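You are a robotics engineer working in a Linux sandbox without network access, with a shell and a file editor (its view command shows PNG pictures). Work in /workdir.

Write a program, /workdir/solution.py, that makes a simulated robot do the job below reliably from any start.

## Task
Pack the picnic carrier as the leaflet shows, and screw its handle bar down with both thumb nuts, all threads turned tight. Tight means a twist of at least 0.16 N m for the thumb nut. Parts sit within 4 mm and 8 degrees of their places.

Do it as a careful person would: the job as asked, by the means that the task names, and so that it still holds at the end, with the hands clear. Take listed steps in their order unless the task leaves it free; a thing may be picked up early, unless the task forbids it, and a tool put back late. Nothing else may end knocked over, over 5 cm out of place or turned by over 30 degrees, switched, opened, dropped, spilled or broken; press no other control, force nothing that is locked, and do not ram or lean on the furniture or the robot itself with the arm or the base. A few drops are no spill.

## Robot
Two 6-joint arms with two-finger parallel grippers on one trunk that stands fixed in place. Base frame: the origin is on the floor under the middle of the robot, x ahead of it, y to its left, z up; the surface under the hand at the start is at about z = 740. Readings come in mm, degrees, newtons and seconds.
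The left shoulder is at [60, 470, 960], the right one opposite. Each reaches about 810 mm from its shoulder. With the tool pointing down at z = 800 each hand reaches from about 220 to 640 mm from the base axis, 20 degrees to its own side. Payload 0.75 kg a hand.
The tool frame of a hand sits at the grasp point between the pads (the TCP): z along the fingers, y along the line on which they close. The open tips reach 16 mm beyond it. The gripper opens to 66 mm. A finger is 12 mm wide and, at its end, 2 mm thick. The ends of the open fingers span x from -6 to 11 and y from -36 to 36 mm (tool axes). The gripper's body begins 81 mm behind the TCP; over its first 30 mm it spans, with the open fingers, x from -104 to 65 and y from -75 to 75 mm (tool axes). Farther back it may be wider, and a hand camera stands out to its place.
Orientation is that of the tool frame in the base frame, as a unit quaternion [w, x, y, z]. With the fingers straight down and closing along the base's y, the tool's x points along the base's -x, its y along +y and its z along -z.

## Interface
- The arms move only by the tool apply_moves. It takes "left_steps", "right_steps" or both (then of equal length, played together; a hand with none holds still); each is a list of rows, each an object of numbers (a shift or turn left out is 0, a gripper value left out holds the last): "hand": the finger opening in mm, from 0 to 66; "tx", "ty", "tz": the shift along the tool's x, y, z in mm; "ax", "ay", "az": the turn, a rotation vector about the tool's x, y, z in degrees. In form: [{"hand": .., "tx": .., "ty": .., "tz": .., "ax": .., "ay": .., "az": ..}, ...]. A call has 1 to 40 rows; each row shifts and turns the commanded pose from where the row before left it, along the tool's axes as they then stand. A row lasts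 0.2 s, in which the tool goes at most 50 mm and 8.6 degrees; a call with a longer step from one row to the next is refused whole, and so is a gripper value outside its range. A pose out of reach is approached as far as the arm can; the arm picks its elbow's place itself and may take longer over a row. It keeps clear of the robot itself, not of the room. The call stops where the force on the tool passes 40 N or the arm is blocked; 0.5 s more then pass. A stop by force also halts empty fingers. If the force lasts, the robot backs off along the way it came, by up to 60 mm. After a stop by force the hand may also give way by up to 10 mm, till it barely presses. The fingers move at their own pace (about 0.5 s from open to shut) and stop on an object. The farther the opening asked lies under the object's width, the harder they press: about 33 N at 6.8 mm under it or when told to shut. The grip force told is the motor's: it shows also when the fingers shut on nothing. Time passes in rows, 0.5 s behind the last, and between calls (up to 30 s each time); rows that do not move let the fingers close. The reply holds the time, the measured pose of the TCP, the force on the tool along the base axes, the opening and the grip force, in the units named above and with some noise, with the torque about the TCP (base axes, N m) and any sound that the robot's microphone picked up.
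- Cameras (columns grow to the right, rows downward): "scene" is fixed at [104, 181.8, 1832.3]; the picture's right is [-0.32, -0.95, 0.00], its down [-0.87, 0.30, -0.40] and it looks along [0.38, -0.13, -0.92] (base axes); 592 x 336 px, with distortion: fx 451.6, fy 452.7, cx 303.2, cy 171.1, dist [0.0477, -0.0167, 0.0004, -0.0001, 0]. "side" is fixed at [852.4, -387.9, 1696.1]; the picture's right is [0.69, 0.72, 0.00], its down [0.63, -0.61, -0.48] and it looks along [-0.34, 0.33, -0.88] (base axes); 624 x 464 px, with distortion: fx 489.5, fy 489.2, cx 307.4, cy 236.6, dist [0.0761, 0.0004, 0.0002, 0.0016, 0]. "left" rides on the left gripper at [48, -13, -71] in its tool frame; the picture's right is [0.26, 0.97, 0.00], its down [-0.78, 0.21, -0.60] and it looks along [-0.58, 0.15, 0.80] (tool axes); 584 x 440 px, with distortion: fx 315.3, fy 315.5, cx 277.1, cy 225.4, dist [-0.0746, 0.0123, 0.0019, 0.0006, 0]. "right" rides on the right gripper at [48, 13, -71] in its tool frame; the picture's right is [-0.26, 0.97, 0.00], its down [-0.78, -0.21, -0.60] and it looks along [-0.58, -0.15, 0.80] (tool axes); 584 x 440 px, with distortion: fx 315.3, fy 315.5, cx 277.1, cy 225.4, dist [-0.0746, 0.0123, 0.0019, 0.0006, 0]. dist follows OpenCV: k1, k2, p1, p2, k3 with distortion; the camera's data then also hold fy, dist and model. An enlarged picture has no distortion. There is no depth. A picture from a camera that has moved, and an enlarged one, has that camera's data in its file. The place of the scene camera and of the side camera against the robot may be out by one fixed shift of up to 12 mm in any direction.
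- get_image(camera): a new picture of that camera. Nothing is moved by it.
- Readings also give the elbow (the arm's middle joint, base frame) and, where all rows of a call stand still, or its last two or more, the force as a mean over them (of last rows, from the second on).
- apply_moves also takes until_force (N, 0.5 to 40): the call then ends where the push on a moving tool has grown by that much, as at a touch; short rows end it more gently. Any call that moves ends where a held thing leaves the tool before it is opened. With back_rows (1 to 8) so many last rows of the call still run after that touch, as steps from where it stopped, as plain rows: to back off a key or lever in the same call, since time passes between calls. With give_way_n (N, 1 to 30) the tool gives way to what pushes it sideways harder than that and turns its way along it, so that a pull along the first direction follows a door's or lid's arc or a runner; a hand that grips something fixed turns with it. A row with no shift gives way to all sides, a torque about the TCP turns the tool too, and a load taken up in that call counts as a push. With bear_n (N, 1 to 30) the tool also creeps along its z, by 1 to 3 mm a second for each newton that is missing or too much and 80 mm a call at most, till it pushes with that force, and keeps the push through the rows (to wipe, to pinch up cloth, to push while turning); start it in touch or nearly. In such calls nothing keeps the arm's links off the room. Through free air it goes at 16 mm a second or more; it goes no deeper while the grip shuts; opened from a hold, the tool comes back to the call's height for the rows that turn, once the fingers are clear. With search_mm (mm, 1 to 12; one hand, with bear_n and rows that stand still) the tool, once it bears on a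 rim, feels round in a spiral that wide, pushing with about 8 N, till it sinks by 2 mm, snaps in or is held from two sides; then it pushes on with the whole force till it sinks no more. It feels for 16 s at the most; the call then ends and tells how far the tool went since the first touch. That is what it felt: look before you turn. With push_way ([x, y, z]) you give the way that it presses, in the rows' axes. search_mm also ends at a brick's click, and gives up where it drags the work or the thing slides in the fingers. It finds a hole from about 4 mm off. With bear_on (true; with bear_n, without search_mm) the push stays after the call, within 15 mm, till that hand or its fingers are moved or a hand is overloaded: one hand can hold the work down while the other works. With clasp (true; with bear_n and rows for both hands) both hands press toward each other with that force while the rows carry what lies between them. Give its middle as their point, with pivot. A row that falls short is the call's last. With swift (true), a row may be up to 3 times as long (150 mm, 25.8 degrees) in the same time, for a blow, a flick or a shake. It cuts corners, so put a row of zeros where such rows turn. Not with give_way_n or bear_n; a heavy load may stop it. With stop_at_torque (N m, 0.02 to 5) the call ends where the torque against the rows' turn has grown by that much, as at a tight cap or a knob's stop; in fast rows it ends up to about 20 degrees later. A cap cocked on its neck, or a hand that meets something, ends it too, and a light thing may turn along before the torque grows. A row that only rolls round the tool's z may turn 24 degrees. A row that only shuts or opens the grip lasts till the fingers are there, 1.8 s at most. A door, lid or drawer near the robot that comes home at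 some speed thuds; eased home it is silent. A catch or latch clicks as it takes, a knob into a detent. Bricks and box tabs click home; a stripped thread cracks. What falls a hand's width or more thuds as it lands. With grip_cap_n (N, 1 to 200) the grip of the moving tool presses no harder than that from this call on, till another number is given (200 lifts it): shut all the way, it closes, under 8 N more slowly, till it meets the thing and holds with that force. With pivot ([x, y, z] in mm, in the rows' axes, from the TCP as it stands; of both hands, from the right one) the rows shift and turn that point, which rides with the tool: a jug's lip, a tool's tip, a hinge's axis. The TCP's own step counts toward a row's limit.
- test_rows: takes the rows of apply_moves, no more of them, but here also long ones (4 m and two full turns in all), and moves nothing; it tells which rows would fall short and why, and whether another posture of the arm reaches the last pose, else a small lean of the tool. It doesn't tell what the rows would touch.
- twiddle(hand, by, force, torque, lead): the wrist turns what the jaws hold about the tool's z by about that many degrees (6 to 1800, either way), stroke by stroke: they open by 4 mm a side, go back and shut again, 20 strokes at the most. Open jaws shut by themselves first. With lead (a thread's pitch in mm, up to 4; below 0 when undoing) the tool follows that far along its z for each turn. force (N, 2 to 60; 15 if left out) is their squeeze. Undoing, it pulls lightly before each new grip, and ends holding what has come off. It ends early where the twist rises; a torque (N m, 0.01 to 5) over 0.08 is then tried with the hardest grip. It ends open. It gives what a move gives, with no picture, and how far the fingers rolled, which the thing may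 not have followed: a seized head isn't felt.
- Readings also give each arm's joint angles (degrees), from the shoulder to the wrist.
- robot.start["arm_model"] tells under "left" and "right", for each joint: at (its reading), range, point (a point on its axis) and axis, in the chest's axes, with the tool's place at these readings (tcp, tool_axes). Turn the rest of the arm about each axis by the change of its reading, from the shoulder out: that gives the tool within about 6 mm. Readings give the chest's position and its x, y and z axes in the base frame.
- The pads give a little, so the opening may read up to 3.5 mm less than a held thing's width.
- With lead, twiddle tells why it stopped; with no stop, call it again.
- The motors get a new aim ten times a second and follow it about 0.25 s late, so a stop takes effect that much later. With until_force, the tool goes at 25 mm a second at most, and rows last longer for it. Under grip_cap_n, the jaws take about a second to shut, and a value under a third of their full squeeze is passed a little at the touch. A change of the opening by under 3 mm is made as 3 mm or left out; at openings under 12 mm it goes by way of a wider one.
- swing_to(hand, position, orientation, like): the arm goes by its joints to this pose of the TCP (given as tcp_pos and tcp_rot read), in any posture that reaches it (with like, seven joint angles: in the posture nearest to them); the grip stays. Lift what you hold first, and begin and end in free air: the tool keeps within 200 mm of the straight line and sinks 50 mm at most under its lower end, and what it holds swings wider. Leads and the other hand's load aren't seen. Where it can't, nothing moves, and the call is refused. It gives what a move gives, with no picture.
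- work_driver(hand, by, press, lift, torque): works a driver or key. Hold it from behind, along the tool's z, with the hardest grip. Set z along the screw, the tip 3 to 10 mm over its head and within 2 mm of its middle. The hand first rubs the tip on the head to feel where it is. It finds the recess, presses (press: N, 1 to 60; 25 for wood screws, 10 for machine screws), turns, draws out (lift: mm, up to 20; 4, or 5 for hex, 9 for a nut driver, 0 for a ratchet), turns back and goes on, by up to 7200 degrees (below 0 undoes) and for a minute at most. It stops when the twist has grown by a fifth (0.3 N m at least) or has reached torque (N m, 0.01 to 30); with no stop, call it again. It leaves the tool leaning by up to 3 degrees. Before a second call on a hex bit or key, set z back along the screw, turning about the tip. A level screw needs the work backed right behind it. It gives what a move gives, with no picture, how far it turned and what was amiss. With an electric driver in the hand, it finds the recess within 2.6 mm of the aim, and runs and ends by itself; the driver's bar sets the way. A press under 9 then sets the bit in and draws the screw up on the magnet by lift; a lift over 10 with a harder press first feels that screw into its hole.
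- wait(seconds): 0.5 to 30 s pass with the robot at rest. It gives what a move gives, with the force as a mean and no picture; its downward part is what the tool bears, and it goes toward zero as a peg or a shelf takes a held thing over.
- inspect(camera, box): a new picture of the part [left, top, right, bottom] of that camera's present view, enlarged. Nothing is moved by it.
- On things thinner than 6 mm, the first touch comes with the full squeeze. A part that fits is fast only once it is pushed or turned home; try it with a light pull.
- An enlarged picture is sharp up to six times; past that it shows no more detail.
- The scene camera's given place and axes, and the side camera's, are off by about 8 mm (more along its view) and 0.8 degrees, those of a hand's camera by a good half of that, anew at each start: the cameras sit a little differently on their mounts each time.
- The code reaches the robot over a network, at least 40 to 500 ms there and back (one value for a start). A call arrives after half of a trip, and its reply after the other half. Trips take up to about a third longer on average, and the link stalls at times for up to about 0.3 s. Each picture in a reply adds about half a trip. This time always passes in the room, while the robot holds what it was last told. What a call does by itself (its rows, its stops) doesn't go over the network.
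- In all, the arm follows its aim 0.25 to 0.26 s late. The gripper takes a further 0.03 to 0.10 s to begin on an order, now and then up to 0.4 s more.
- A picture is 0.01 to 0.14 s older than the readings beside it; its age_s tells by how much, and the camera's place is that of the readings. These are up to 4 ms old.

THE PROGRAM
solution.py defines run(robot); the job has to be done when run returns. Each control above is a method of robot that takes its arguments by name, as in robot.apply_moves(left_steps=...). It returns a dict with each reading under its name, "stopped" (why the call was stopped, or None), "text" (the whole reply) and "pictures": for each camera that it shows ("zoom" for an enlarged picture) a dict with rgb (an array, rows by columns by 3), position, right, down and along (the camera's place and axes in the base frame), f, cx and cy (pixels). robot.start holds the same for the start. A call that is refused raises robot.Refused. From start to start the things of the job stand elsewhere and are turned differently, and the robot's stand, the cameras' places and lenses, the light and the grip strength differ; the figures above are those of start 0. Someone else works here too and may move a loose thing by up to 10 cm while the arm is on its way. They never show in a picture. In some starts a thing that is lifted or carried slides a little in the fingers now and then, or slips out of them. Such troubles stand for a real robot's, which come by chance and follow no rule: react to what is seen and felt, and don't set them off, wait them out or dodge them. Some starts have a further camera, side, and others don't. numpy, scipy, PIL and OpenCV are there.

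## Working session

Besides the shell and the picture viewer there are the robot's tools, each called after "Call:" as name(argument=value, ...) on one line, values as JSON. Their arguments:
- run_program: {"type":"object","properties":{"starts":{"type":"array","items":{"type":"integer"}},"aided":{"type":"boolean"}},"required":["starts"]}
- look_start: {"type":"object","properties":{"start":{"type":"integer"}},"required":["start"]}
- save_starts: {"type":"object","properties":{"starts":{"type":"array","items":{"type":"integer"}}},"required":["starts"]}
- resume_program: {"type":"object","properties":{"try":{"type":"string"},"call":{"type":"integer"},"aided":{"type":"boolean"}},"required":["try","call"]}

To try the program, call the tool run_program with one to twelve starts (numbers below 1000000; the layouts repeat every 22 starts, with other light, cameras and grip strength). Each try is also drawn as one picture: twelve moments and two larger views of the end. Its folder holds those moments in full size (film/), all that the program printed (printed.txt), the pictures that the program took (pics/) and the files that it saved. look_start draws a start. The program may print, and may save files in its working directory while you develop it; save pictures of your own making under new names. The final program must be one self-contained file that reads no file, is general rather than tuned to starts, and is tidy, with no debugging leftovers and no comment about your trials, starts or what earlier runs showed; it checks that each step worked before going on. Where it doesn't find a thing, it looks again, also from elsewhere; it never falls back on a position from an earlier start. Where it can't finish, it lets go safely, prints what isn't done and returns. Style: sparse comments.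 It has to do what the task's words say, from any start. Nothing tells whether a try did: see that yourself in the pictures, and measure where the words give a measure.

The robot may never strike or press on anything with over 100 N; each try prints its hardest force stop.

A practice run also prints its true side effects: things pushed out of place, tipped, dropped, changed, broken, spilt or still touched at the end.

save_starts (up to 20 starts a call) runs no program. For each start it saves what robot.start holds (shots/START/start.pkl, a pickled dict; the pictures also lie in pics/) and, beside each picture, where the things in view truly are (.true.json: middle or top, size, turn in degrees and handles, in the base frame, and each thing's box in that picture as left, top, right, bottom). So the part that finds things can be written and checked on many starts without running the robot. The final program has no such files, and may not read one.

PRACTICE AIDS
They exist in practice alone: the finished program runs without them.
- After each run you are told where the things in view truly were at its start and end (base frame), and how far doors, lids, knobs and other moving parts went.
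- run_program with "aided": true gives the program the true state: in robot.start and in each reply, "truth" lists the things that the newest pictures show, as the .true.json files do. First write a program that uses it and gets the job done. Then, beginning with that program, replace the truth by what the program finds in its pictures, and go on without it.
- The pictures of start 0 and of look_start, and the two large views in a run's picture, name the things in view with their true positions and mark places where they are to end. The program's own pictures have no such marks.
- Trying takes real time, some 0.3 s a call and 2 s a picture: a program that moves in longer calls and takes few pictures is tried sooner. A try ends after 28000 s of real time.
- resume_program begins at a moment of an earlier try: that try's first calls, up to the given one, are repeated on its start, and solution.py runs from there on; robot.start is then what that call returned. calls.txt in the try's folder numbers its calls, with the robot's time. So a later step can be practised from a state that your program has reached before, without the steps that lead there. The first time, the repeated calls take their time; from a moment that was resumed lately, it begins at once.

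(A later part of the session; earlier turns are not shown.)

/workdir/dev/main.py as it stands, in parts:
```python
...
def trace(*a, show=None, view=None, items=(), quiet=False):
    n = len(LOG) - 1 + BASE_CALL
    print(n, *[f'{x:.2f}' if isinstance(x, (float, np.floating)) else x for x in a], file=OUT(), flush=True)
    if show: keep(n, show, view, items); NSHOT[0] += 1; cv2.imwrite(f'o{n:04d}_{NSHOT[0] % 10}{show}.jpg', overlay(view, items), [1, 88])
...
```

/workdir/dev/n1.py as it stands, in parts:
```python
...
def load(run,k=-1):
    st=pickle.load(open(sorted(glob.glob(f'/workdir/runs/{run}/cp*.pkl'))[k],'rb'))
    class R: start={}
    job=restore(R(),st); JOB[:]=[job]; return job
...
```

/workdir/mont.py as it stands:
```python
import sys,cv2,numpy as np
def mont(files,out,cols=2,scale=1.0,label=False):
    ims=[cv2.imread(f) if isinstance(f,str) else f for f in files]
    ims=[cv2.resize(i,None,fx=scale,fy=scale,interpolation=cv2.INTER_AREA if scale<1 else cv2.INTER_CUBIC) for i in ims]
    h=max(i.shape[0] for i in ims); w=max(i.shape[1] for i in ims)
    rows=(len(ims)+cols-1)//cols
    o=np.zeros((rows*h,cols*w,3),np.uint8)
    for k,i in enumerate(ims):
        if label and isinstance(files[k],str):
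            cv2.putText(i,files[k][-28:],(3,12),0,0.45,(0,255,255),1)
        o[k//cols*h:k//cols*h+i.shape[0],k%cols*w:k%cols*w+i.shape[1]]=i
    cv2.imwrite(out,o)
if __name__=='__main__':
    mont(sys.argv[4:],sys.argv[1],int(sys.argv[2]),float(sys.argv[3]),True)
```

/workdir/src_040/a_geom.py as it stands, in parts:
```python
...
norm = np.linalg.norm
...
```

```bash
cd /workdir && sed -n '/^===== [0-9]* white/,/^===== [0-9]* pink/p' runs/042_start54/trace.txt | cut -c1-150 | grep -v register | uniq | head -70; sed -n '/^===== [0-9]* shaker/,/^511/p' runs/042_start54/trace.txt | cut -c1-150 | grep -v "register\|carrier" | uniq | head -70
```

```text
===== 254 white tier real 488
254 fetch white tier 0.07 0 [347.22  47.3 ]
257   carrier 0.63 1014 [-0.18  0.55  0.51 -0.15  0.01 -0.15]
259 spot white tier 0.63 0.74 [ 0.24 -0.41  0.2   0.02  0.02  0.19] 0.86
262   near white tier 0.57 0.81 0.59 377 [-0.27 -0.64  0.85 -0.2  -0.25 -0.15]
266 took white tier left tilt 0.00 gap 4.10 [-0.01  0.47 -0.22  0.15  0.02 -0.18] q [  3.  30. 116.  -2.  34.  11.]
268   held 0.58 214 [ 0.02  0.14 -0.22  0.05 -0.3   0.1 ] gap 4.10
268   carrier 0.70 470 [ 0.08 -0.57 -0.23  0.11  0.02  0.15]
271   held 0.63 217 [-0.01  0.12 -0.13  0.61 -0.39 -0.07] gap 4.10
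271   carrier 0.59 377 [ 0.15 -0.1  -0.06  0.    0.02  0.1 ]
274   aligned [ 0.13 -0.01  5.15 -0.03 -0.03 -0.24]
275   wiggled -1.80 [ 1.   -0.65 -0.61 -0.23 -0.28 -0.05]
277   held 0.62 191 [-0.01  0.24 -0.16  0.18 -0.64 -0.04] gap 4.10
277   carrier 0.57 378 [ 0.03  0.14  0.1  -0.01 -0.02 -0.05]
277   bottom [-0.86  0.67  0.13  0.22  0.47 -0.25]
281   centred [ 3.48  0.83  2.81  0.21 -0.73 -0.04]
285   carrier 0.62 472 [ 0.13 -0.17 -0.6   0.01 -0.06 -0.11]
285 RESULT white tier 0.27 0.54 [ 0.26  0.36 -0.53  0.46  0.3   0.13]
294 EXAMINED white tier 0.56 [ 2.54  0.08  1.89 -0.01 -1.83  0.34]
294 AGAIN the white tier does not sit right
295 put right white tier 1.85 1.59 0 0.00
297 spot white tier 0.57 0.78 [-0.18 -0.13  0.13 -0.19 -0.19 -0.16] 0.76
300   near white tier 0.46 0.72 0.62 228 [-0.11 -0.05  0.21 -0.08 -0.05 -0.01]
303 took white tier left tilt 0.00 gap 4.10 [-0.13 -0.28  1.56  0.1   0.03 -0.14] q [-58.  59.  45.  -2.  72. 108.]
306   held 0.77 100 [-0.13  0.17  1.53  0.17  0.02  0.06] gap 4.10
308   down [-0.24 -0.61 -1.12 -0.14  0.04 -0.18]
313 spot white tier 0.31 0.63 [-0.2  -1.14  0.09 -0.03 -0.02 -0.26] 0.68
323 EXAMINED green tier 0.50 [-0.47  0.28  0.22  0.2  -0.05  0.59]
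===== 323 white tier real 555
323 fetch white tier 0.07 0 [347.45  47.2 ]
325   carrier 0.65 1030 [-0.06  0.46  0.48 -0.02 -0.01 -0.05]
327 spot white tier 0.43 0.71 [ 0.28 -0.07  0.17  0.   -0.    0.22] 0.86
331   near white tier 0.35 0.70 0.60 382 [-0.36  0.16  0.17  0.09  0.14 -0.09]
336 took white tier left tilt 0.00 gap 4.10 [-0.75 -0.83  0.43  0.12 -0.12 -0.1 ] q [-37.  65.  47.  -2.  67. 113.]
338   held 0.59 223 [-1.16  0.13  0.37  0.02 -0.4   0.08] gap 4.10
338   carrier 0.77 391 [ 0.17 -0.63 -0.56  0.06  0.15  0.02]
341   held 0.64 233 [-1.21  0.09  0.46  0.73 -0.52 -0.08] gap 4.10
341   carrier 0.65 313 [-0.01  0.19  0.3  -0.05 -0.08  0.08]
346   aligned [-0.14 -0.05  6.03 -0.01 -0.03 -0.  ]
347   wiggled -1.80 [-0.03  1.13  0.34 -0.04  0.21 -0.04]
349   held 0.65 233 [-1.22  0.16  0.54  0.8  -0.7  -0.11] gap 4.10
349   carrier 0.55 359 [-0.08  0.05  0.3  -0.02  0.01  0.08]
349   bottom [ 0.4   1.03 -0.55  0.05 -0.31 -0.03]
351   centred [ 0.02  0.67 -0.32  0.08 -0.18 -0.09]
355   carrier 0.71 453 [ 0.03 -0.08 -0.59  0.03 -0.06 -0.11]
355 RESULT white tier 0.36 0.72 [-0.62  0.67 -0.21  0.35  0.28  0.04]
364 EXAMINED white tier 0.57 [-0.33  0.38 -0.42 -0.01  0.1   0.14]
===== 364 pink tier real 595
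===== 434 shaker real 657
434 fetch shaker 5.60 0 [382.83 -86.37]
437 spot shaker 0.51 0.60 [-0.25 -0.13  0.04 -0.01 -0.   -0.01] 1.00
439   near shaker 0.44 0.51 1.00 172 [-0.36  0.29  0.27 -0.04 -0.01 -0.  ]
446 took shaker right tilt 14.00 gap 8.20 [ 0.18  0.53  0.72 -0.09 -0.15 -0.05] q [ 5. 53. 61. -1. 54.  5.]
448   held 0.38 105 [  2.85  -0.51  12.21  -0.1  -51.4   -0.37] gap 8.50
448   askew 51.40 81.64 0.9726678754402205
448 AGAIN the shaker has slid too far in the fingers
452   held 0.63 143 [ 2.1  -0.18  0.92  0.44 33.4  -0.36] gap 8.50
452 AGAIN the shaker has swung in the fingers
456   held 0.58 143 [ 2.16 -0.05  0.94  0.38 33.26 -0.31] gap 8.50
458   down [ 0.31  1.2   0.37  0.44 -0.4   0.17]
463 spot shaker 0.27 0.53 [ 0.3   1.05  0.02  0.    0.   -0.  ] 1.00
474 EXAMINED lid 0.59 [-0.18 -0.16  0.88  0.14  0.17  0.21]
===== 474 shaker real 705
474 fetch shaker 5.61 0 [382.45 -87.33]
477 spot shaker 0.30 0.52 [ 1.02  0.17  0.01 -0.   -0.01  0.  ] 1.00
480   near shaker 0.29 0.47 1.00 176 [-0.53 -0.08  0.08 -0.01 -0.08 -0.  ]
485 took shaker right tilt 14.00 gap 8.50 [ 0.4  -0.74  0.47  0.16  0.05  0.19] q [33. 46. 73. -0. 49.  3.]
487   held 0.47 116 [ -1.46  -0.46   5.04   0.38 -38.55  -0.48] gap 8.50
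487   askew 38.56 67.55 0.4291153875062928
487 AGAIN the shaker has slid too far in the fingers
490 STOP right stopped in row 19 (right hand): the held thing left the tool; the commanded pose is now the measured one
490 AGAIN the shaker slipped from the hand
502 search shaker 0.57 [ 548.92 -111.6   754.06] 90.00
502   leads [(0.57, [549.0, -112.0, 754.0], 90), (0.58, [549.0, -112.0, 751.0], 92)]
511   study shaker 0.37 [ 548.07 -111.4   756.58] 90.12
===== 565 shaker real 824
565 fetch shaker 5.61 0 [382.26 -87.09]
568 spot shaker 0.31 0.50 [ 0.56  0.01  0.    0.   -0.    0.  ] 1.00
571   near shaker 0.28 0.47 1.00 172 [-0.21 -0.21  0.11 -0.02 -0.06 -0.  ]
576 took shaker right tilt 14.00 gap 8.50 [-0.26 -0.81  0.54  0.13  0.05 -0.06] q [33. 46. 74. -0. 49.  2.]
578   held 0.40 145 [ 0.31  0.07  0.76 -0.53 -0.39  0.14] gap 8.50
581   held 0.68 145 [ 0.52  0.08  0.62 -0.59 -0.43  0.16] gap 8.50
584   aligned [ 0.2  -0.74 18.39 -0.26  0.15  0.04]
585   wiggled 9.30 [ 0.97 -0.5   9.14  0.2   0.03 -0.06]
587   held 0.71 125 [ 0.56  0.11  0.58 -0.66 -0.25  0.17] gap 8.50
587   bottom [-0.86  0.34  6.19  0.03  0.49 -0.05]
588   centred [-0.06  0.24  6.08  0.05  0.27 -0.18]
592 RESULT shaker 0.46 0.64 [ 0.05 -0.42  0.62  0.01 -0.05 -0.15]
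===== 592 flask real 847
592 fetch flask 0.00 0 [338.98 -52.77]
594 spot flask 0.48 0.56 [-0.67  0.48 -0.01  0.   -0.   -0.  ] 1.00
596   near flask 0.47 0.54 1.00 183 [-0.12  0.08  0.32  0.01 -0.03 -0.  ]
601 took flask right tilt 0.00 gap 24.10 [ 0.54 -0.56  0.73  0.1   0.08  0.15] q [ 7. 27. 99.  1. 56. 66.]
603   held 0.65 180 [ 0.97 -0.17  0.48  0.45  0.21 -0.01] gap 24.10
606   held 0.61 181 [ 1.12 -0.08  0.16  0.46  0.08 -0.  ] gap 24.10
611   aligned [-0.01 -0.78 17.08 -0.11  0.07  0.11]
612   wiggled 9.30 [-0.56  1.35 11.19  0.38  0.08 -0.05]
614   held 0.64 166 [ 1.28 -0.02 -0.03  0.34  0.46 -0.  ] gap 24.10
614   bottom [-1.11  0.18  0.78  0.04 -0.02  0.24]
615   centred [-1.02  0.41  1.45 -0.03  0.16 -0.27]
619 RESULT flask 0.40 0.66 [-0.34  0.55  1.01 -0.08 -0.18 -0.04]
===== 619 flask real 872
619 fetch flask 0.00 0 [403.09 -36.02]
621 spot flask 0.44 0.54 [ 0.04  0.75  0.03 -0.    0.   -0.  ] 1.00
623   near flask 0.37 0.44 1.00 183 [ 0.1   0.18  0.42 -0.    0.03 -0.  ]
626 took flask right tilt 0.00 gap 24.10 [ 0.51 -0.37 -0.07  0.15  0.04  0.08] q [ 37.  16. 116.   1.  50.  51.]
628   held 0.67 180 [ 0.37 -0.01 -2.21 -0.25 -0.07 -0.  ] gap 24.10
631   held 0.74 179 [ 0.41  0.01 -2.31 -0.3  -0.14  0.  ] gap 24.10
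637   aligned [ 0.59  0.81 17.83  0.38 -0.18  0.24]
638   wiggled 9.30 [ 0.38 -0.47 11.08  0.04 -0.11 -0.16]
640   held 0.68 156 [ 0.41  0.02 -2.31 -0.29 -0.05  0.  ] gap 24.10
640   bottom [0.08 0.56 1.27 0.04 0.35 0.09]
641   centred [-0.41 -0.6   1.14  0.1   0.08  0.04]
645 RESULT flask 0.43 0.71 [-0.34 -0.02  1.35  0.09 -0.08 -0.13]
===== 645 cup real 899
645 fetch cup 0.00 0 [339.04 -53.21]
647 spot cup 0.51 0.58 [-0.17  0.3  -0.03 -0.   -0.    0.  ] 1.00
649   near cup 0.48 0.61 1.00 228 [ 0.12  0.11  0.14  0.01 -0.03 -0.  ]
```

```bash
cd /workdir && cat dev/tr.py; python3 dev/tr.py 042_start54 274 286 white green frame; python3 dev/tr.py 042_start54 440 492 shaker; python3 - <<'E'
import pickle,numpy as np
L=pickle.load(open('/workdir/runs/042_start54/log.pkl','rb'))
for n in list(range(273,283))+[445,446,447,448,485,486,487]:
    nm,k,r=L[n]; rows=k.get('left_steps') or k.get('right_steps') or []
    s='left' if n<300 else 'right'
    print(n,nm,len(rows),np.round(np.sum([[x.get(a,0) for a in ('tx','ty','tz','ax','ay','az')] for x in rows],0),2),r.get(s+'_tcp_pos'),r.get(s+'_joint angles'),r.get(s+'_finger_force'))
E
```

```text
import pickle,sys,glob
run,a,b=sys.argv[1],int(sys.argv[2]),int(sys.argv[3]); names=sys.argv[4:]
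L=pickle.load(open(glob.glob(f'/workdir/runs/{run}*/log.pkl')[0],'rb')); last={}
for n in range(a,min(b,len(L))):
    out=[]
    for i,x in enumerate(L[n][2].get('truth') or []):
        if any(k in x['name'] for k in names):
            s=(tuple(int(v) for v in x['centre']),int(x['yaw']),x['tilt'])
            key=x['name']
            if s not in last.setdefault(key,[])[-2:]: out.append(f"{key.split()[-1] if 'tier' not in key else key} {s}"); last[key].append(s)
    if out: print(n,'; '.join(out))
274 frame ((356, -2, 836), -76, 0); green tier ((344, 44, 778), -166, 0); white tier ((345, 43, 826), -76, 0)
275 green tier ((345, 43, 778), -166, 0); white tier ((345, 43, 820), -76, 0)
276 white tier ((345, 44, 820), -76, 0)
278 white tier ((345, 43, 821), -76, 0)
279 green tier ((345, 44, 778), -166, 0); white tier ((344, 44, 821), -76, 0)
280 white tier ((346, 41, 824), -76, 1)
281 white tier ((346, 40, 823), -76, 1)
282 white tier ((346, 41, 822), -76, 2)
440 shaker ((614, -424, 780), -179, 0)
444 shaker ((614, -424, 780), -179, 1)
445 shaker ((616, -424, 780), 173, 3)
447 shaker ((379, -88, 988), 113, 3)
449 shaker ((377, -88, 1013), 113, 2)
450 shaker ((373, -91, 1005), 113, 1)
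451 shaker ((483, -160, 848), 66, 84)
453 shaker ((482, -160, 870), 64, 84)
454 shaker ((482, -160, 871), 65, 84)
455 shaker ((495, -185, 804), -69, 1)
457 shaker ((498, -183, 787), -69, 1)
458 shaker ((496, -183, 780), -69, 1)
460 shaker ((496, -183, 780), -69, 0)
461 shaker ((497, -183, 780), -69, 0)
484 shaker ((497, -182, 780), -73, 1)
486 shaker ((378, -88, 988), -163, 1)
488 shaker ((377, -88, 1010), -163, 1)
489 shaker ((376, -91, 1004), -163, 0)
490 shaker ((485, -83, 755), 6, 89)
491 shaker ((534, -79, 754), -175, 90)
273 apply_moves 1 [  0.31  -0.57 -10.35   0.96  -0.35  -0.03] [359.7, -8.1, 840.5] [57.2, 51.0, 0.0, 51.1, 2.2, 77.9, 72.2] 32.3
274 apply_moves 1 [ 0.19  0.04 -1.36  0.1  -0.03  0.87] [359.3, -8.1, 841.7] [57.2, 50.6, 0.0, 51.5, 2.2, 77.6, 71.7] 32.0
275 apply_moves 25 [-5.43  2.56  7.45 -0.02 -0.07 -0.72] [360.2, -8.5, 836.2] [57.2, 51.0, 0.0, 51.8, 2.2, 76.8, 71.9] 32.4
276 apply_moves 2 [ 0.91  3.41 14.57 -1.36  0.54 -0.08] [359.9, -7.3, 836.2] [57.1, 51.0, 0.0, 51.9, 2.2, 77.0, 71.7] 31.9
277 get_image 0 0.0 None None None
278 apply_moves 1 [ -0.46  -3.1  -17.49   1.84  -0.22  -0.62] [360.4, -8.0, 837.2] [57.0, 50.7, 0.0, 52.3, 2.5, 76.4, 71.8] 32.6
279 apply_moves 1 [ 5.45 -1.22  0.23 -0.11  0.07  0.56] [358.9, -6.5, 837.3] [57.0, 50.6, 0.0, 52.4, 2.5, 76.8, 72.0] 32.1
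280 apply_moves 1 [-1.03 -4.23 -3.74  0.98 -0.24  0.88] [360.4, -9.7, 841.2] [57.0, 50.6, 0.0, 51.8, 2.6, 76.8, 71.5] 32.0
281 apply_moves 1 [ 1.53  7.7  18.59 -2.15  0.69 -0.93] [360.9, -10.6, 840.2] [57.0, 50.5, 0.0, 52.0, 2.6, 76.2, 71.7] 32.1
282 apply_moves 2 [0. 0. 0. 0. 0. 0.] [359.1, -7.5, 835.8] [57.1, 50.5, 0.0, 52.8, 2.6, 76.1, 71.8] 0.1
445 apply_moves 2 [0. 0. 0. 0. 0. 0.] [616.2, -427.0, 828.2] [4.6, 41.4, 0.0, 72.5, -0.8, 54.4, 4.6] 31.7
446 apply_moves 2 [0. 0. 0. 0. 0. 0.] [616.3, -427.0, 828.1] [4.6, 41.4, 0.0, 72.5, -0.8, 54.4, 4.5] 31.8
447 apply_moves 16 [ 2.6492e+02  1.6858e+02 -2.6189e+02  1.1800e+01 -1.2000e-01  5.9280e+01] [379.2, -96.2, 1039.7] [54.0, 36.2, 0.0, 40.9, -11.9, 110.5, 109.4] 32.1
448 get_image 0 0.0 None None None
485 apply_moves 2 [0. 0. 0. 0. 0. 0.] [499.3, -186.6, 828.5] [32.8, 34.9, 0.0, 84.5, -0.1, 48.7, 2.5] 31.9
486 apply_moves 20 [ 5.8550e+01  3.7950e+01 -2.3405e+02  1.6380e+01 -4.0000e-02  8.9410e+01] [380.2, -96.7, 1039.5] [53.9, 36.3, 0.0, 40.8, -12.1, 110.6, 109.9] 32.5
487 get_image 0 0.0 None None None
```

```bash
cd /workdir && python3 mont.py /tmp/m.png 3 0.8 runs/042_start54/o0439_*.jpg runs/042_start54/o0448_*held.jpg runs/042_start54/o0452_*held.jpg runs/042_start54/o0480_*.jpg runs/042_start54/o0487_*held.jpg runs/042_start54/o0578_*held.jpg; cat src/b_parts.py
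```

```text
TABLE = 740.0
DESK = np.array([[200.0, -640.0], [800.0, 700.0]])
ON_TABLE, ADRIFT = np.array([15, 15, 0.6, 0.15, 0.15, 8]), np.array([15, 15, 15, 10, 10, 10])
SQUARE, POST, POST_TOP, STUD_TOP, BASE = -47.15, 119.3, 172.4, 192.0, 12.0


class Shape:
    """Solids that move as one. Glossy sides mirror what they stand on, so edges at the heights in `mute` are not used."""

    def __init__(self, solids, mute=(), period=0):
        self.solids, self.mute, self.period = solids, mute, period
        self.corners = np.vstack([solid.corners for solid in solids])

    def edges(self, eye, step):
        out = []
        for k, solid in enumerate(self.solids):
            for P, D, rim in solid.edges(eye, step):
                out.append(np.c_[P, D, np.full(len(P), rim), np.full(len(P), k)])
        out = np.vstack(out)
        for k, z in self.mute:
            out = out[~(np.isin(out[:, 7], k) & (np.abs(out[:, 2] - z) < 0.1))]
        return out[:, :3], out[:, 3:6], out[:, 6] > 0

    def hit(self, P, D, margin):
        return np.min([solid.hit(P, D, margin) for solid in self.solids], 0)


class Group:
    """Several shapes, each at its pose."""

    def __init__(self, members):
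        self.members = members

    def edges(self, eye, step):
        found = [(T, *shape.edges(put(inv(T), eye), step)) for shape, T in self.members]
        return (np.vstack([put(T, P) for T, P, _, _ in found]), np.vstack([D @ T[:3, :3].T for T, _, D, _ in found]),
                np.concatenate([rim for *_, rim in found]))

    def hit(self, P, D, margin):
        return np.min([shape.hit(put(inv(T), P), D @ T[:3, :3], margin) for shape, T in self.members], 0)


def walls(x, outer, inner, z0, z1):
    return [box(x - outer, x + outer, inner, outer, z0, z1), box(x - outer, x + outer, -outer, -inner, z0, z1),
            box(x - outer, x - inner, -inner, inner, z0, z1), box(x + inner, x + outer, -inner, inner, z0, z1)]


def ring(x, y, inner, outer, z0, z1):
    return Lathe([(inner, z0), (outer, z0), (outer, z1), (inner, z1), (inner, z0)], pose((x, y, 0)))


def frame_shape():
    solids = [box(-127, 127, -68, 68, 0, BASE)] + walls(SQUARE, 55.25, 50, BASE, 18.2)
    solids += [ring(47, y, 22.9, 27.25, BASE, 29.3) for y in (33.06, -33.06)] + [ring(91, 0, 14.65, 18.4, BASE, 29.3)]
    for x in (POST, -POST):
        stud = [(0, POST_TOP), (2.9, POST_TOP), (2.9, STUD_TOP - 0.8), (2.1, STUD_TOP), (0, STUD_TOP)]
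        solids += [box(x - 5.4, x + 5.4, -17.7, 17.7, BASE, POST_TOP), Lathe(stud, pose((x, 0, 0)))]
    return Shape(solids, [(0, 0), (range(1, 12), BASE), ((9, 11), POST_TOP)], 360)


def bar_shape():
    solids = [box(-131.15, 131.15, -17.8, 17.8, 0, 10.5), Lathe([(5.4, -40), (5.4, 40)], pose((0, 0, 43.3), turn(Y * 90)))]
    for side in (1, -1):
        solids += [ring(side * POST, 0, 3.6, 3.7, 10.5, 10.52),
                   Lathe([(0, 10.5), (7.8, 10.5), (7.8, 13.6), (5.4, 13.6), (5.4, 33)], pose((side * 50.15, 0, 0)))]
    return Shape(solids, [((3, 5), 10.5)], 180)


@functools.lru_cache(None)
def finger_shape(gap):
    rows = [(16, -1.7, 8.3, -0.1, 1.7), (-29, -17.6, 17.3, 4.4, 21.8), (-43, -23, 25, 5.5, 25), (-56, -29, 28, 6, 26),
            (-66, -24, 24, 6, 26)]
    return Shape([Block([(x, side * (gap / 2 + y), z) for z, x0, x1, y0, y1 in part for x in (x0, x1) for y in (y0, y1)])
                  for part in (rows[:2], rows[1:]) for side in (1, -1)])


class Tips(Shape):
    """The outline of the fingers' ends."""

    def __init__(self, gap):
        super().__init__(finger_shape(gap).solids[:2])

    def edges(self, eye, step):
        P, D, rim = super().edges(eye, step)
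        keep = rim & (P[:, 2] > -12)
        return P[keep], D[keep], rim[keep]


SHAPES = {
    'frame': frame_shape(),
    'tier': Shape(walls(0, 54.93, 50.17, 4.6, 46) + [box(-50.17, 50.17, -50.17, 50.17, 4.6, 8.2)], period=90),
    'divider': Shape([box(-48.86, 48.86, -1.94, 1.94, 0, 31), box(-1.94, 1.94, -48.86, 48.86, 0, 31)], [((0, 1), 0)], 90),
    'lid': Shape([box(-54.9, 54.9, -54.9, 54.9, 4, 10), Lathe([(0, 10), (10.7, 10), (12.07, 26.7), (10.6, 29), (0, 29)])],
                 [(1, 10)], 90),
    'shaker': Shape([Lathe([(0, 0), (14.06, 0), (14.06, 69.7), (12.6, 71.5), (0, 71.5)]),
                     Lathe([(0, 71.5), (3.7, 71.5), (4.9, 80), (0, 80)])]),
    'flask': Shape([Lathe([(0, 0), (20.5, 0), (22, 2), (22, 74.6), (19.07, 85.5), (12.4, 94.3), (12.4, 106), (0, 106)]),
                    Lathe([(0, 106), (12.75, 106), (12.75, 112.6), (10.6, 116), (0, 116)])]),
    'cup': Shape([Lathe([(0, 20), (14, 20), (18.5, 0), (21.54, 0), (19.05, 19.8), (16, 25), (12, 26), (12, 29), (0, 29)])]),
    'bar': bar_shape(),
    'nut': Shape([Lathe([(0, 9), (3, 9), (3, 0), (9.5, 0), (9.5, 2.6), (13.5, 5.4), (13.5, 14.9), (12.5, 16), (0, 16)])]),
    'leaflet': Shape([Block([(y + d, x, z) for x in (-210, 210) for y, z in ((-96.5, 0), (56.5, 265)) for d in (0, 1)])],
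                     period=360),
}


# How far a round part is turned from upright when it has fallen over.
FALLEN = {'flask': (90,), 'shaker': (90,), 'cup': (97.2, 180), 'nut': (90, 180)}


def touching(kind, R):
    return pose(-Z * (SHAPES[kind].corners @ R[2]).min(), R)


def stances(kind):
    """The poses in which a thing may rest on the plane z = 0, upright first."""
    return [np.eye(4)] + [touching(kind, turn(Y * angle)) for angle in FALLEN.get(kind, ())]


def resting(kind, T):
    """The pose at rest on the table that is nearest to T."""
    S = min(stances(kind), key=lambda S: abs(tilt_of(S) - tilt_of(T)))
    yaw = np.degrees(np.arctan2(T[1, 2], T[0, 2])) if abs(S[2, 2]) < 0.5 else yaw_of(T) * (S[2, 2] > 0)
    return level((*T[:2, 3], TABLE), yaw) @ S


def aground(kind, T):
    rest = resting(kind, T)
    return T[2, 3] < rest[2, 3] + 3 and norm(T[:3, 2] - rest[:3, 2]) < 0.09


def circle(r, z, count, x=0.0, y=0.0):
    return [(x + r * np.cos(a), y + r * np.sin(a), z) for a in np.arange(count) * 2 * np.pi / count]


def square(half, z, x=0.0):
    return [(x + a, b, z) for t in (-0.55 * half, 0.55 * half) for a, b in ((half, t), (-half, t), (t, half), (t, -half))]


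# Log brightness, red over green and blue over green, against the table's wood, and how much each varies; also in glare.
WOOD = np.array([5.0, 0.16, -0.3])
COLOURS = {
    'red': [((-0.75, 0.78, 0.03), (0.4, 0.32, 0.17)), ((-0.3, 0.3, 0.2), (0.3, 0.15, 0.12)), ((-1.7, 0.9, -0.1), (0.4, 0.3, 0.1))],
    'black': [((-1.25, -0.04, 0.16), (0.45, 0.13, 0.16)), ((-0.5, -0.12, 0.27), (0.35, 0.08, 0.09)),
              ((-0.3, -0.24, 0.48), (0.25, 0.07, 0.1))],
    'green': [((-0.35, -0.42, -0.26), (0.5, 0.15, 0.3))], 'pink': [((-0.05, 0.27, 0.33), (0.45, 0.17, 0.11))],
    'white': [((0.35, -0.13, 0.22), (0.35, 0.08, 0.1))], 'gold': [((-0.85, 0.15, -0.9), (0.4, 0.1, 0.33))],
    'grey': [((-0.43, 0, 0.02), (0.22, 0.07, 0.1)), ((-0.28, -0.11, 0.2), (0.28, 0.06, 0.09))],
    'cork': [((-0.12, 0.06, -0.12), (0.22, 0.05, 0.07))],
    'straw': [((-0.2, 0.03, -0.13), (0.28, 0.06, 0.09))], 'paper': [((0.15, -0.08, 0.17), (0.35, 0.08, 0.1))],
}

MARKS = {
    'frame': {'red': square(52.6, 18.2, SQUARE) + circle(25, 29.3, 4, 47, 33) + circle(25, 29.3, 4, 47, -33),
              'black': circle(30, BASE, 4, SQUARE) + [(x, y, BASE) for x in (-115, -50, 15, 105) for y in (-62, 62)]},
    'divider': {'red': circle(15, 31, 4) + circle(30, 31, 4) + circle(44, 31, 4)},
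    'lid': {'black': circle(24, 10, 6) + square(49, 10), 'red': circle(5, 29, 3)},
    'shaker': {'red': circle(1.5, 78, 3), 'straw': circle(8, 40, 4) + circle(9, 66, 4)},
    'flask': {'grey': circle(14, 30, 4) + circle(16, 68, 4), 'cork': circle(6, 113, 3)},
    'cup': {'red': circle(7, 26, 3) + circle(15.5, 18, 6)},
    'bar': {'black': [(x, y, 10.5) for x in (-110, -75, 75, 110) for y in (-10, 10)], 'gold': [(x, 0, 47) for x in (-30, 0, 30)]},
    'nut': {'gold': circle(8, 13, 5)},
    'leaflet': {'paper': [(-97 + 153 * s, x, 265 * s) for s in (0.03, 0.3, 0.6, 0.85) for x in (-203, -105, 105, 203)]},
    **{colour + ' tier': {colour: square(52.5, 46) + square(35, 8.2)} for colour in ('green', 'white', 'pink')},
}

# The leaflet's steps: the parts and their seats in the frame's axes.
STEPS = [('green tier', [(SQUARE, 0, 14.7)]), ('divider', [(SQUARE, 0, 23.0)]), ('white tier', [(SQUARE, 0, 57.0)]),
         ('pink tier', [(SQUARE, 0, 99.1)]), ('lid', [(SQUARE, 0, 141.2)]), ('shaker', [(91, 0, 14.0)]),
         ('flask', [(47, 33.06, 14.0), (47, -33.06, 14.0)]), ('cup', [(47, 33.06, 110.0), (47, -33.06, 110.0)]),
         ('bar', [(0, 0, POST_TOP)]), ('nut', [(POST, 0, POST_TOP + 10.5), (-POST, 0, POST_TOP + 10.5)])]

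# How far above its seat a part enters and is let go, how far it is first tried, and its wiggle, in mm and degrees.
Fitting = collections.namedtuple('Fitting', 'depth early probe sway twist')
FITS = {'tier': Fitting(4.2, 0, 6, 0.8, 0.8), 'divider': Fitting(38, 0, 6, 0.5, 0), 'lid': Fitting(4, 0, 6, 0.8, 0.8),
        'shaker': Fitting(15.3, 7, 6, 1.0, 0), 'flask': Fitting(15.3, 0, 6, 0.8, 0), 'cup': Fitting(19, 0, 12, 0, 0),
        'bar': Fitting(19.6, 0, 12, 0, 1.3), 'nut': Fitting(9.1, 4, 0, 0, 0)}
SHALLOW = ('tier', 'lid')
RELEASE, REGRIP = 9, 5
```

View /tmp/m.png

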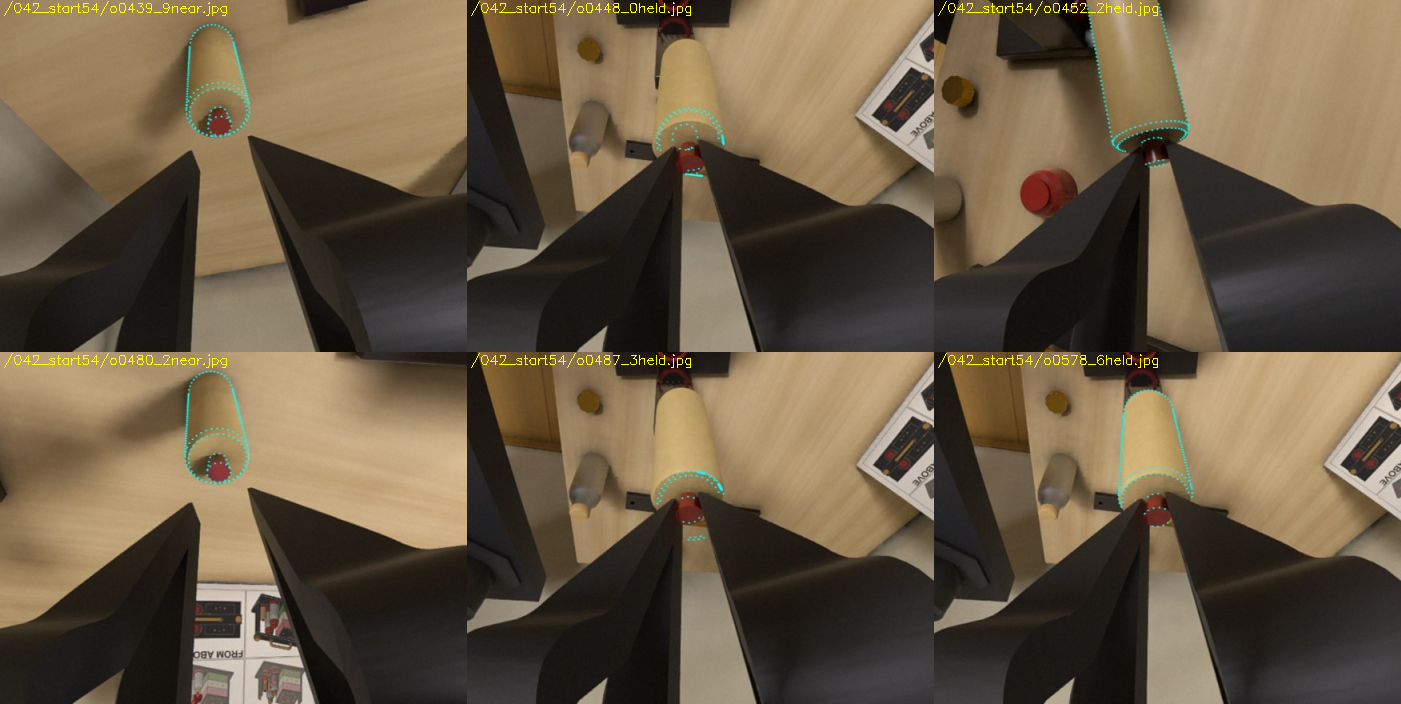

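```bash
cd /workdir && cat dev/q1.py; python3 dev/tr.py 042_start59 250 760 frame lid pink white green | cut -c1-220 | tail -70; grep -n "=====" runs/042_start59/trace.txt | tail -8
```

```text
exec(open('/workdir/dev/off.py').read())
import re
def held_shot(run,n):
    s=[s for s in shots_of(run) if s['n']==n and s['show']=='held'][0]; return s,s['get']()
def scan(run,n,ref,pad,swings,xs):
    s,v=held_shot(run,n); kind=s['items'][0][0]; sh=SHAPES[kind]
    r,rv=held_shot(run,ref); T0=v.tool@inv(rv.tool)@r['items'][0][1]
    R=v.tool[:3,:3]; p=put(v.tool,pad); out=[]
    for a in swings:
        for x in xs:
            T=shifted(pose(p,turn(R[:,1]*a))@pose(-p)@T0,R[:,0]*x)
            L=block_diag(R,R); L[:3,3:]=np.radians(np.cross(R.T,T[:3,3]-p)).T
            f=Fit([(v,sh)],T,L@np.diag(np.square([4,0.7,4,1.5,4,1.5]))@L.T,None,WIDE[2:])
            d=offset(inv(v.tool)@f.T@inv(inv(v.tool)@T0)@pose(pad),pose(pad)); out.append((f,d)); print(a,x,round(f.score,2),f.count,d.round(1))
    return v,sh,out
if __name__=='__main__':
    v,sh,o=scan('041_start47',147,147,np.array([3,0,10.]),[0],range(-4,13,2))
    v2,sh2,o2=scan('041_start45',287,284,np.array([3,0,13.]),range(-36,1,6),[0])
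    cv2.imwrite('/tmp/m.png',np.vstack([np.hstack([overlay(v,[(sh,o[k][0].T)]) for k in (2,5)]),np.hstack([overlay(v2,[(sh2,o2[k][0].T)]) for k in (3,4)])]))
250 frame ((341, 42, 836), -91, 0); green tier ((342, 89, 778), -91, 0); white tier ((342, 89, 820), 179, 0); pink tier ((342, 88, 871), 180, 0); tier lid ((319, 268, 754), -90, 0)
251 pink tier ((342, 89, 868), 179, 1)
252 pink tier ((342, 89, 862), 179, 0)
255 pink tier ((342, 89, 863), 179, 0)
256 pink tier ((342, 89, 863), 179, 1)
257 pink tier ((342, 89, 862), 179, 0)
279 tier lid ((341, 89, 959), -91, 0)
280 tier lid ((341, 88, 959), -91, 0)
281 tier lid ((344, 87, 914), -91, 0)
282 tier lid ((342, 88, 904), -90, 1)
283 tier lid ((342, 88, 903), -90, 1)
284 tier lid ((342, 88, 901), -90, 1)
285 tier lid ((342, 89, 901), -90, 1)
286 tier lid ((343, 89, 896), -91, 0)
287 tier lid ((343, 90, 895), -90, 0)
289 tier lid ((342, 89, 896), -91, 0)
290 tier lid ((342, 89, 895), -91, 0)
552 frame ((341, 41, 836), -91, 0); green tier ((342, 88, 778), -91, 0)
616 green tier ((341, 88, 778), -91, 0)
626 tier lid ((342, 88, 895), -91, 0)
671 green tier ((342, 89, 778), -91, 0); white tier ((343, 89, 820), 179, 0); pink tier ((343, 89, 862), 179, 0); tier lid ((343, 89, 895), -91, 0)
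681 frame ((342, 42, 836), -91, 0); green tier ((343, 89, 778), -91, 0); pink tier ((344, 89, 862), 179, 0); tier lid ((345, 89, 895), -92, 0)
691 white tier ((344, 89, 820), 179, 0); pink tier ((345, 89, 862), 179, 0); tier lid ((346, 89, 895), -92, 0)
701 frame ((343, 42, 836), -92, 0); green tier ((345, 89, 778), -92, 0); white tier ((345, 90, 820), 178, 0); pink tier ((346, 90, 862), 178, 0); tier lid ((347, 89, 895), -92, 0)
703 white tier ((346, 90, 820), 178, 0)
711 frame ((344, 42, 836), -92, 0); green tier ((345, 90, 778), -92, 0); pink tier ((347, 90, 862), 178, 0); tier lid ((348, 89, 895), -92, 0)
721 frame ((344, 43, 836), -92, 0); green tier ((347, 90, 778), -92, 0); white tier ((347, 90, 820), 178, 0); pink tier ((348, 90, 862), 178, 0); tier lid ((349, 89, 895), -92, 0)
723 frame ((345, 43, 836), -92, 0); green tier ((347, 90, 778), -93, 0); white tier ((348, 90, 820), 177, 0); pink tier ((349, 90, 862), 177, 0); tier lid ((350, 90, 895), -93, 0)
731 frame ((345, 43, 836), -93, 0); green tier ((348, 90, 778), -93, 0); white tier ((349, 91, 820), 177, 0); pink tier ((350, 90, 862), 177, 0); tier lid ((351, 90, 895), -93, 0)
733 frame ((346, 43, 836), -93, 0); white tier ((349, 90, 820), 177, 0)
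253:===== 392 cup real 619
270:===== 414 cup real 639
287:===== 442 bar real 662
313:===== 498 bar real 750
339:===== 537 nut real 788
354:===== 558 tighten real 815
380:===== 638 nut real 927
395:===== 663 tighten real 961
```

```bash
cd /workdir && sed -n '/^===== 663/,$p' runs/042_start59/trace.txt | cut -c1-130; cat > dev/st.py <<'E'
import pickle,sys,glob,re,numpy as np
# per tighten phase: motion of frame and lid relative to the frame
for run in sorted(sum((glob.glob(f'/workdir/runs/{r}*') for r in sys.argv[1:]),[])):
    try: L=pickle.load(open(run+'/log.pkl','rb'))
    except: continue
    marks=[(int(m[1]),m[2]) for m in re.finditer(r'===== (\d+) (\w+)',open(run+'/trace.txt').read())]+[(len(L)-1,'end')]
    def at(n):
        d={}
        for k in range(n,-1,-1):
            for x in L[k][2].get('truth') or []: d.setdefault(x['name'],x)
            if 'carrier frame' in d and 'tier lid' in d: break
        f,l=d['carrier frame'],d['tier lid']; a=np.radians(f['yaw']); R=np.array([[np.cos(a),np.sin(a)],[-np.sin(a),np.cos(a)]])
        return np.array(f['centre'][:2]),f['yaw'],R@(np.array(l['centre'][:2])-f['centre'][:2])+[47.15,0]
    out=[]
    for (a,t),(b,_) in zip(marks,marks[1:]):
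        if t in('tighten','nut','bar'):
            p,y,l=at(a); q,z,m=at(b); out.append(f'{t[:3]} {np.linalg.norm(q-p):.0f}mm {z-y:.0f}d lid({m[0]:.1f},{m[1]:.1f})')
    print(run[-11:],' | '.join(out))
E
python3 dev/st.py 041 042
```

```text
===== 663 tighten real 961
666   carrier 0.54 118 [-0.03 -0.26  0.4   0.01 -0.23 -0.32]
671   grip [ 0.08 -1.56  0.59] 25.80 up 6.51
673   stroke 0.13 25.80 144.34
676   carrier 0.56 187 [ 0.95  0.87 -0.93 -0.01  0.02 -0.06]
681   grip [-0.1  -2.17  1.12] 25.20 up 5.70
683   stroke 0.12 25.20 144.14
686   carrier 0.57 180 [ 0.03  0.04  0.46  0.02 -0.02 -0.24]
691   grip [-0.09  0.05  1.53] 26.00 up 4.90
693   stroke 0.17 26.00 144.79
696   carrier 0.57 173 [ 0.1   0.17 -0.1  -0.01 -0.01 -0.33]
701   grip [ 0.67 -1.51  1.6 ] 25.50 up 4.09
703   stroke 0.16 25.50 144.59
706   carrier 0.45 189 [-0.02 -0.1   0.28  0.    0.17 -0.47]
711   grip [ 0.24 -1.67  0.86] 25.50 up 3.29
713   stroke 0.16 25.50 144.41
716   carrier 0.39 194 [ 0.38  0.79 -0.3  -0.02 -0.05 -0.28]
721   grip [ 0.74 -2.49  1.67] 26.00 up 2.48
723   stroke 0.18 26.00 144.44
726   carrier 0.50 194 [ 4.5  -0.42  0.5  -0.01 -0.2   0.75]
731   grip [ 0.52 -1.77  1.65] 25.50 up 1.68
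733 STOP left stopped in row 15 (left hand): the torque grew by the amount asked; the commanded pose is now the measured one
733   met -0.33 25.50 208.33
737   carrier 0.44 287 [-0.16  0.48 -0.05  0.03  0.04 -0.34]
740   grip [-0.77 -0.1  -0.05] 25.50 up 1.10
748   twists 0.16 [0.   0.18 0.19 0.27 0.22 0.25 0.32 0.27] 25.50 25.50
041_start38 bar 0mm 0d lid(2.0,0.2) | nut 1mm 0d lid(2.3,1.1) | tig 0mm 0d lid(1.3,1.4) | nut 0mm 0d lid(2.3,1.1) | tig 1mm 0d lid(2.3,1.1)
041_start39 bar 0mm 0d lid(1.1,-1.0) | nut 0mm 0d lid(1.1,-1.0) | tig 0mm 0d lid(1.1,0.0) | nut 0mm 0d lid(1.1,-1.0) | tig 0mm 0d lid(1.1,-1.0)
041_start40 bar 0mm 0d lid(1.2,-0.8) | nut 0mm 0d lid(1.2,-0.8) | tig 0mm 0d lid(0.2,-0.8) | nut 0mm 0d lid(0.2,-0.8) | tig 9mm 6d lid(-0.2,-1.9)
041_start41 bar 0mm 0d lid(-0.4,0.5) | nut 0mm 0d lid(-0.6,1.5) | tig 1mm 1d lid(0.4,2.5) | nut 0mm -1d lid(0.6,0.8) | tig 5mm -2d lid(1.3,0.4)
041_start44 bar 0mm 0d lid(0.1,-0.2) | nut 0mm 0d lid(0.1,-0.2) | tig 0mm -1d lid(0.1,-1.0) | nut 0mm 0d lid(0.1,-1.0) | tig 1mm 0d lid(0.1,-2.0)
041_start45 bar 0mm 0d lid(1.2,0.8) | nut 0mm 0d lid(1.2,0.8) | tig 0mm 0d lid(1.2,1.8) | nut 0mm 0d lid(1.2,1.8) | tig 3mm -2d lid(1.1,2.2)
041_start46 
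041_start47 bar 0mm 0d lid(0.3,0.9) | nut 1mm 0d lid(0.6,-0.1) | tig 0mm 0d lid(1.5,0.2) | nut 0mm 0d lid(1.5,0.2) | tig 1mm 0d lid(2.3,1.4)
041_start48 bar 0mm 0d lid(0.1,0.6) | nut 1mm 1d lid(-0.4,0.5) | tig 16mm 6d lid(-0.0,0.5) | nut 0mm 0d lid(-0.0,0.5) | tig 1mm -1d lid(-0.1,-0.3)
041_start49 bar 0mm 0d lid(1.5,-0.2) | nut 0mm 0d lid(1.5,-0.2) | tig 0mm 0d lid(2.6,3.7) | nut 0mm 0d lid(2.6,3.7) | tig 1mm 0d lid(3.3,2.4)
041_start50 bar 0mm 0d lid(0.3,-0.9) | nut 0mm 0d lid(0.3,-0.9) | tig 0mm 0d lid(1.0,-2.1) | nut 0mm 0d lid(0.1,-1.9) | tig 1mm 0d lid(0.3,-0.9)
041_start51 bar 0mm 0d lid(0.1,1.2) | nut 0mm 0d lid(0.1,1.2) | tig 1mm 0d lid(0.1,2.2) | nut 0mm 0d lid(0.1,2.2) | tig 0mm 0d lid(1.1,2.2)
042_start46 bar 0mm 0d lid(0.0,1.7) | nut 0mm 0d lid(0.0,1.7) | tig 0mm 0d lid(-0.4,0.3) | nut 1mm 0d lid(-0.9,1.2) | tig 0mm -1d lid(-0.0,0.8)
042_start52 bar 0mm 0d lid(0.1,-1.0) | nut 0mm 0d lid(0.1,-1.0) | tig 0mm 0d lid(0.1,-0.0) | nut 0mm 0d lid(0.1,-1.0) | tig 0mm 0d lid(0.1,-1.0)
042_start53 bar 0mm 0d lid(1.1,-0.2) | nut 0mm 0d lid(1.1,-0.2) | tig 0mm 0d lid(1.1,-0.2) | nut 0mm 0d lid(1.1,-0.2) | tig 1mm 0d lid(0.2,0.8)
042_start54 bar 0mm 0d lid(0.6,-0.8) | nut 0mm 0d lid(0.6,-0.8) | tig 0mm 0d lid(0.1,-2.7) | nut 1mm 0d lid(-0.6,-1.5) | tig 1mm 0d lid(0.3,-1.7)
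042_start55 bar 0mm 0d lid(0.1,-1.0) | nut 0mm 0d lid(0.1,-1.0) | tig 0mm 0d lid(0.1,0.0) | nut 0mm 0d lid(0.1,0.0) | tig 0mm 0d lid(1.1,-1.0)
042_start56 bar 0mm 0d lid(1.1,0.2) | nut 0mm 0d lid(1.1,0.2) | tig 1mm 0d lid(1.1,0.2) | nut 0mm 0d lid(1.1,1.2) | tig 0mm 0d lid(1.1,1.2)
042_start57 
042_start58 bar 0mm 0d lid(0.6,0.1) | bar 0mm 0d lid(0.6,0.1) | nut 0mm 0d lid(-0.4,0.3) | tig 0mm 1d lid(0.7,-2.3) | nut 0mm -1d lid(0.8,-3.1) | tig 0mm 0d lid(2.0,-2.4)
042_start59 bar 0mm 0d lid(0.1,0.2) | bar 0mm 0d lid(0.1,0.2) | nut 1mm 0d lid(-0.9,0.2) | tig 0mm 0d lid(-0.9,0.2) | nut 0mm 0d lid(-0.9,0.2) | tig 5mm -2d lid(-0.0,2.5)
042_start60 bar 0mm 0d lid(-0.1,-0.4) | nut 1mm 1d lid(0.1,1.4) | tig 0mm 0d lid(-0.1,0.5) | nut 0mm -1d lid(-0.1,-0.4) | tig 1mm 0d lid(-0.1,-0.4)
042_start61 bar 0mm 0d lid(1.1,-1.0) | nut 1mm 0d lid(0.1,-1.0) | tig 1mm -1d lid(0.2,-0.8) | nut 0mm 0d lid(0.2,-0.8) | tig 0mm -1d lid(0.1,0.4)
```

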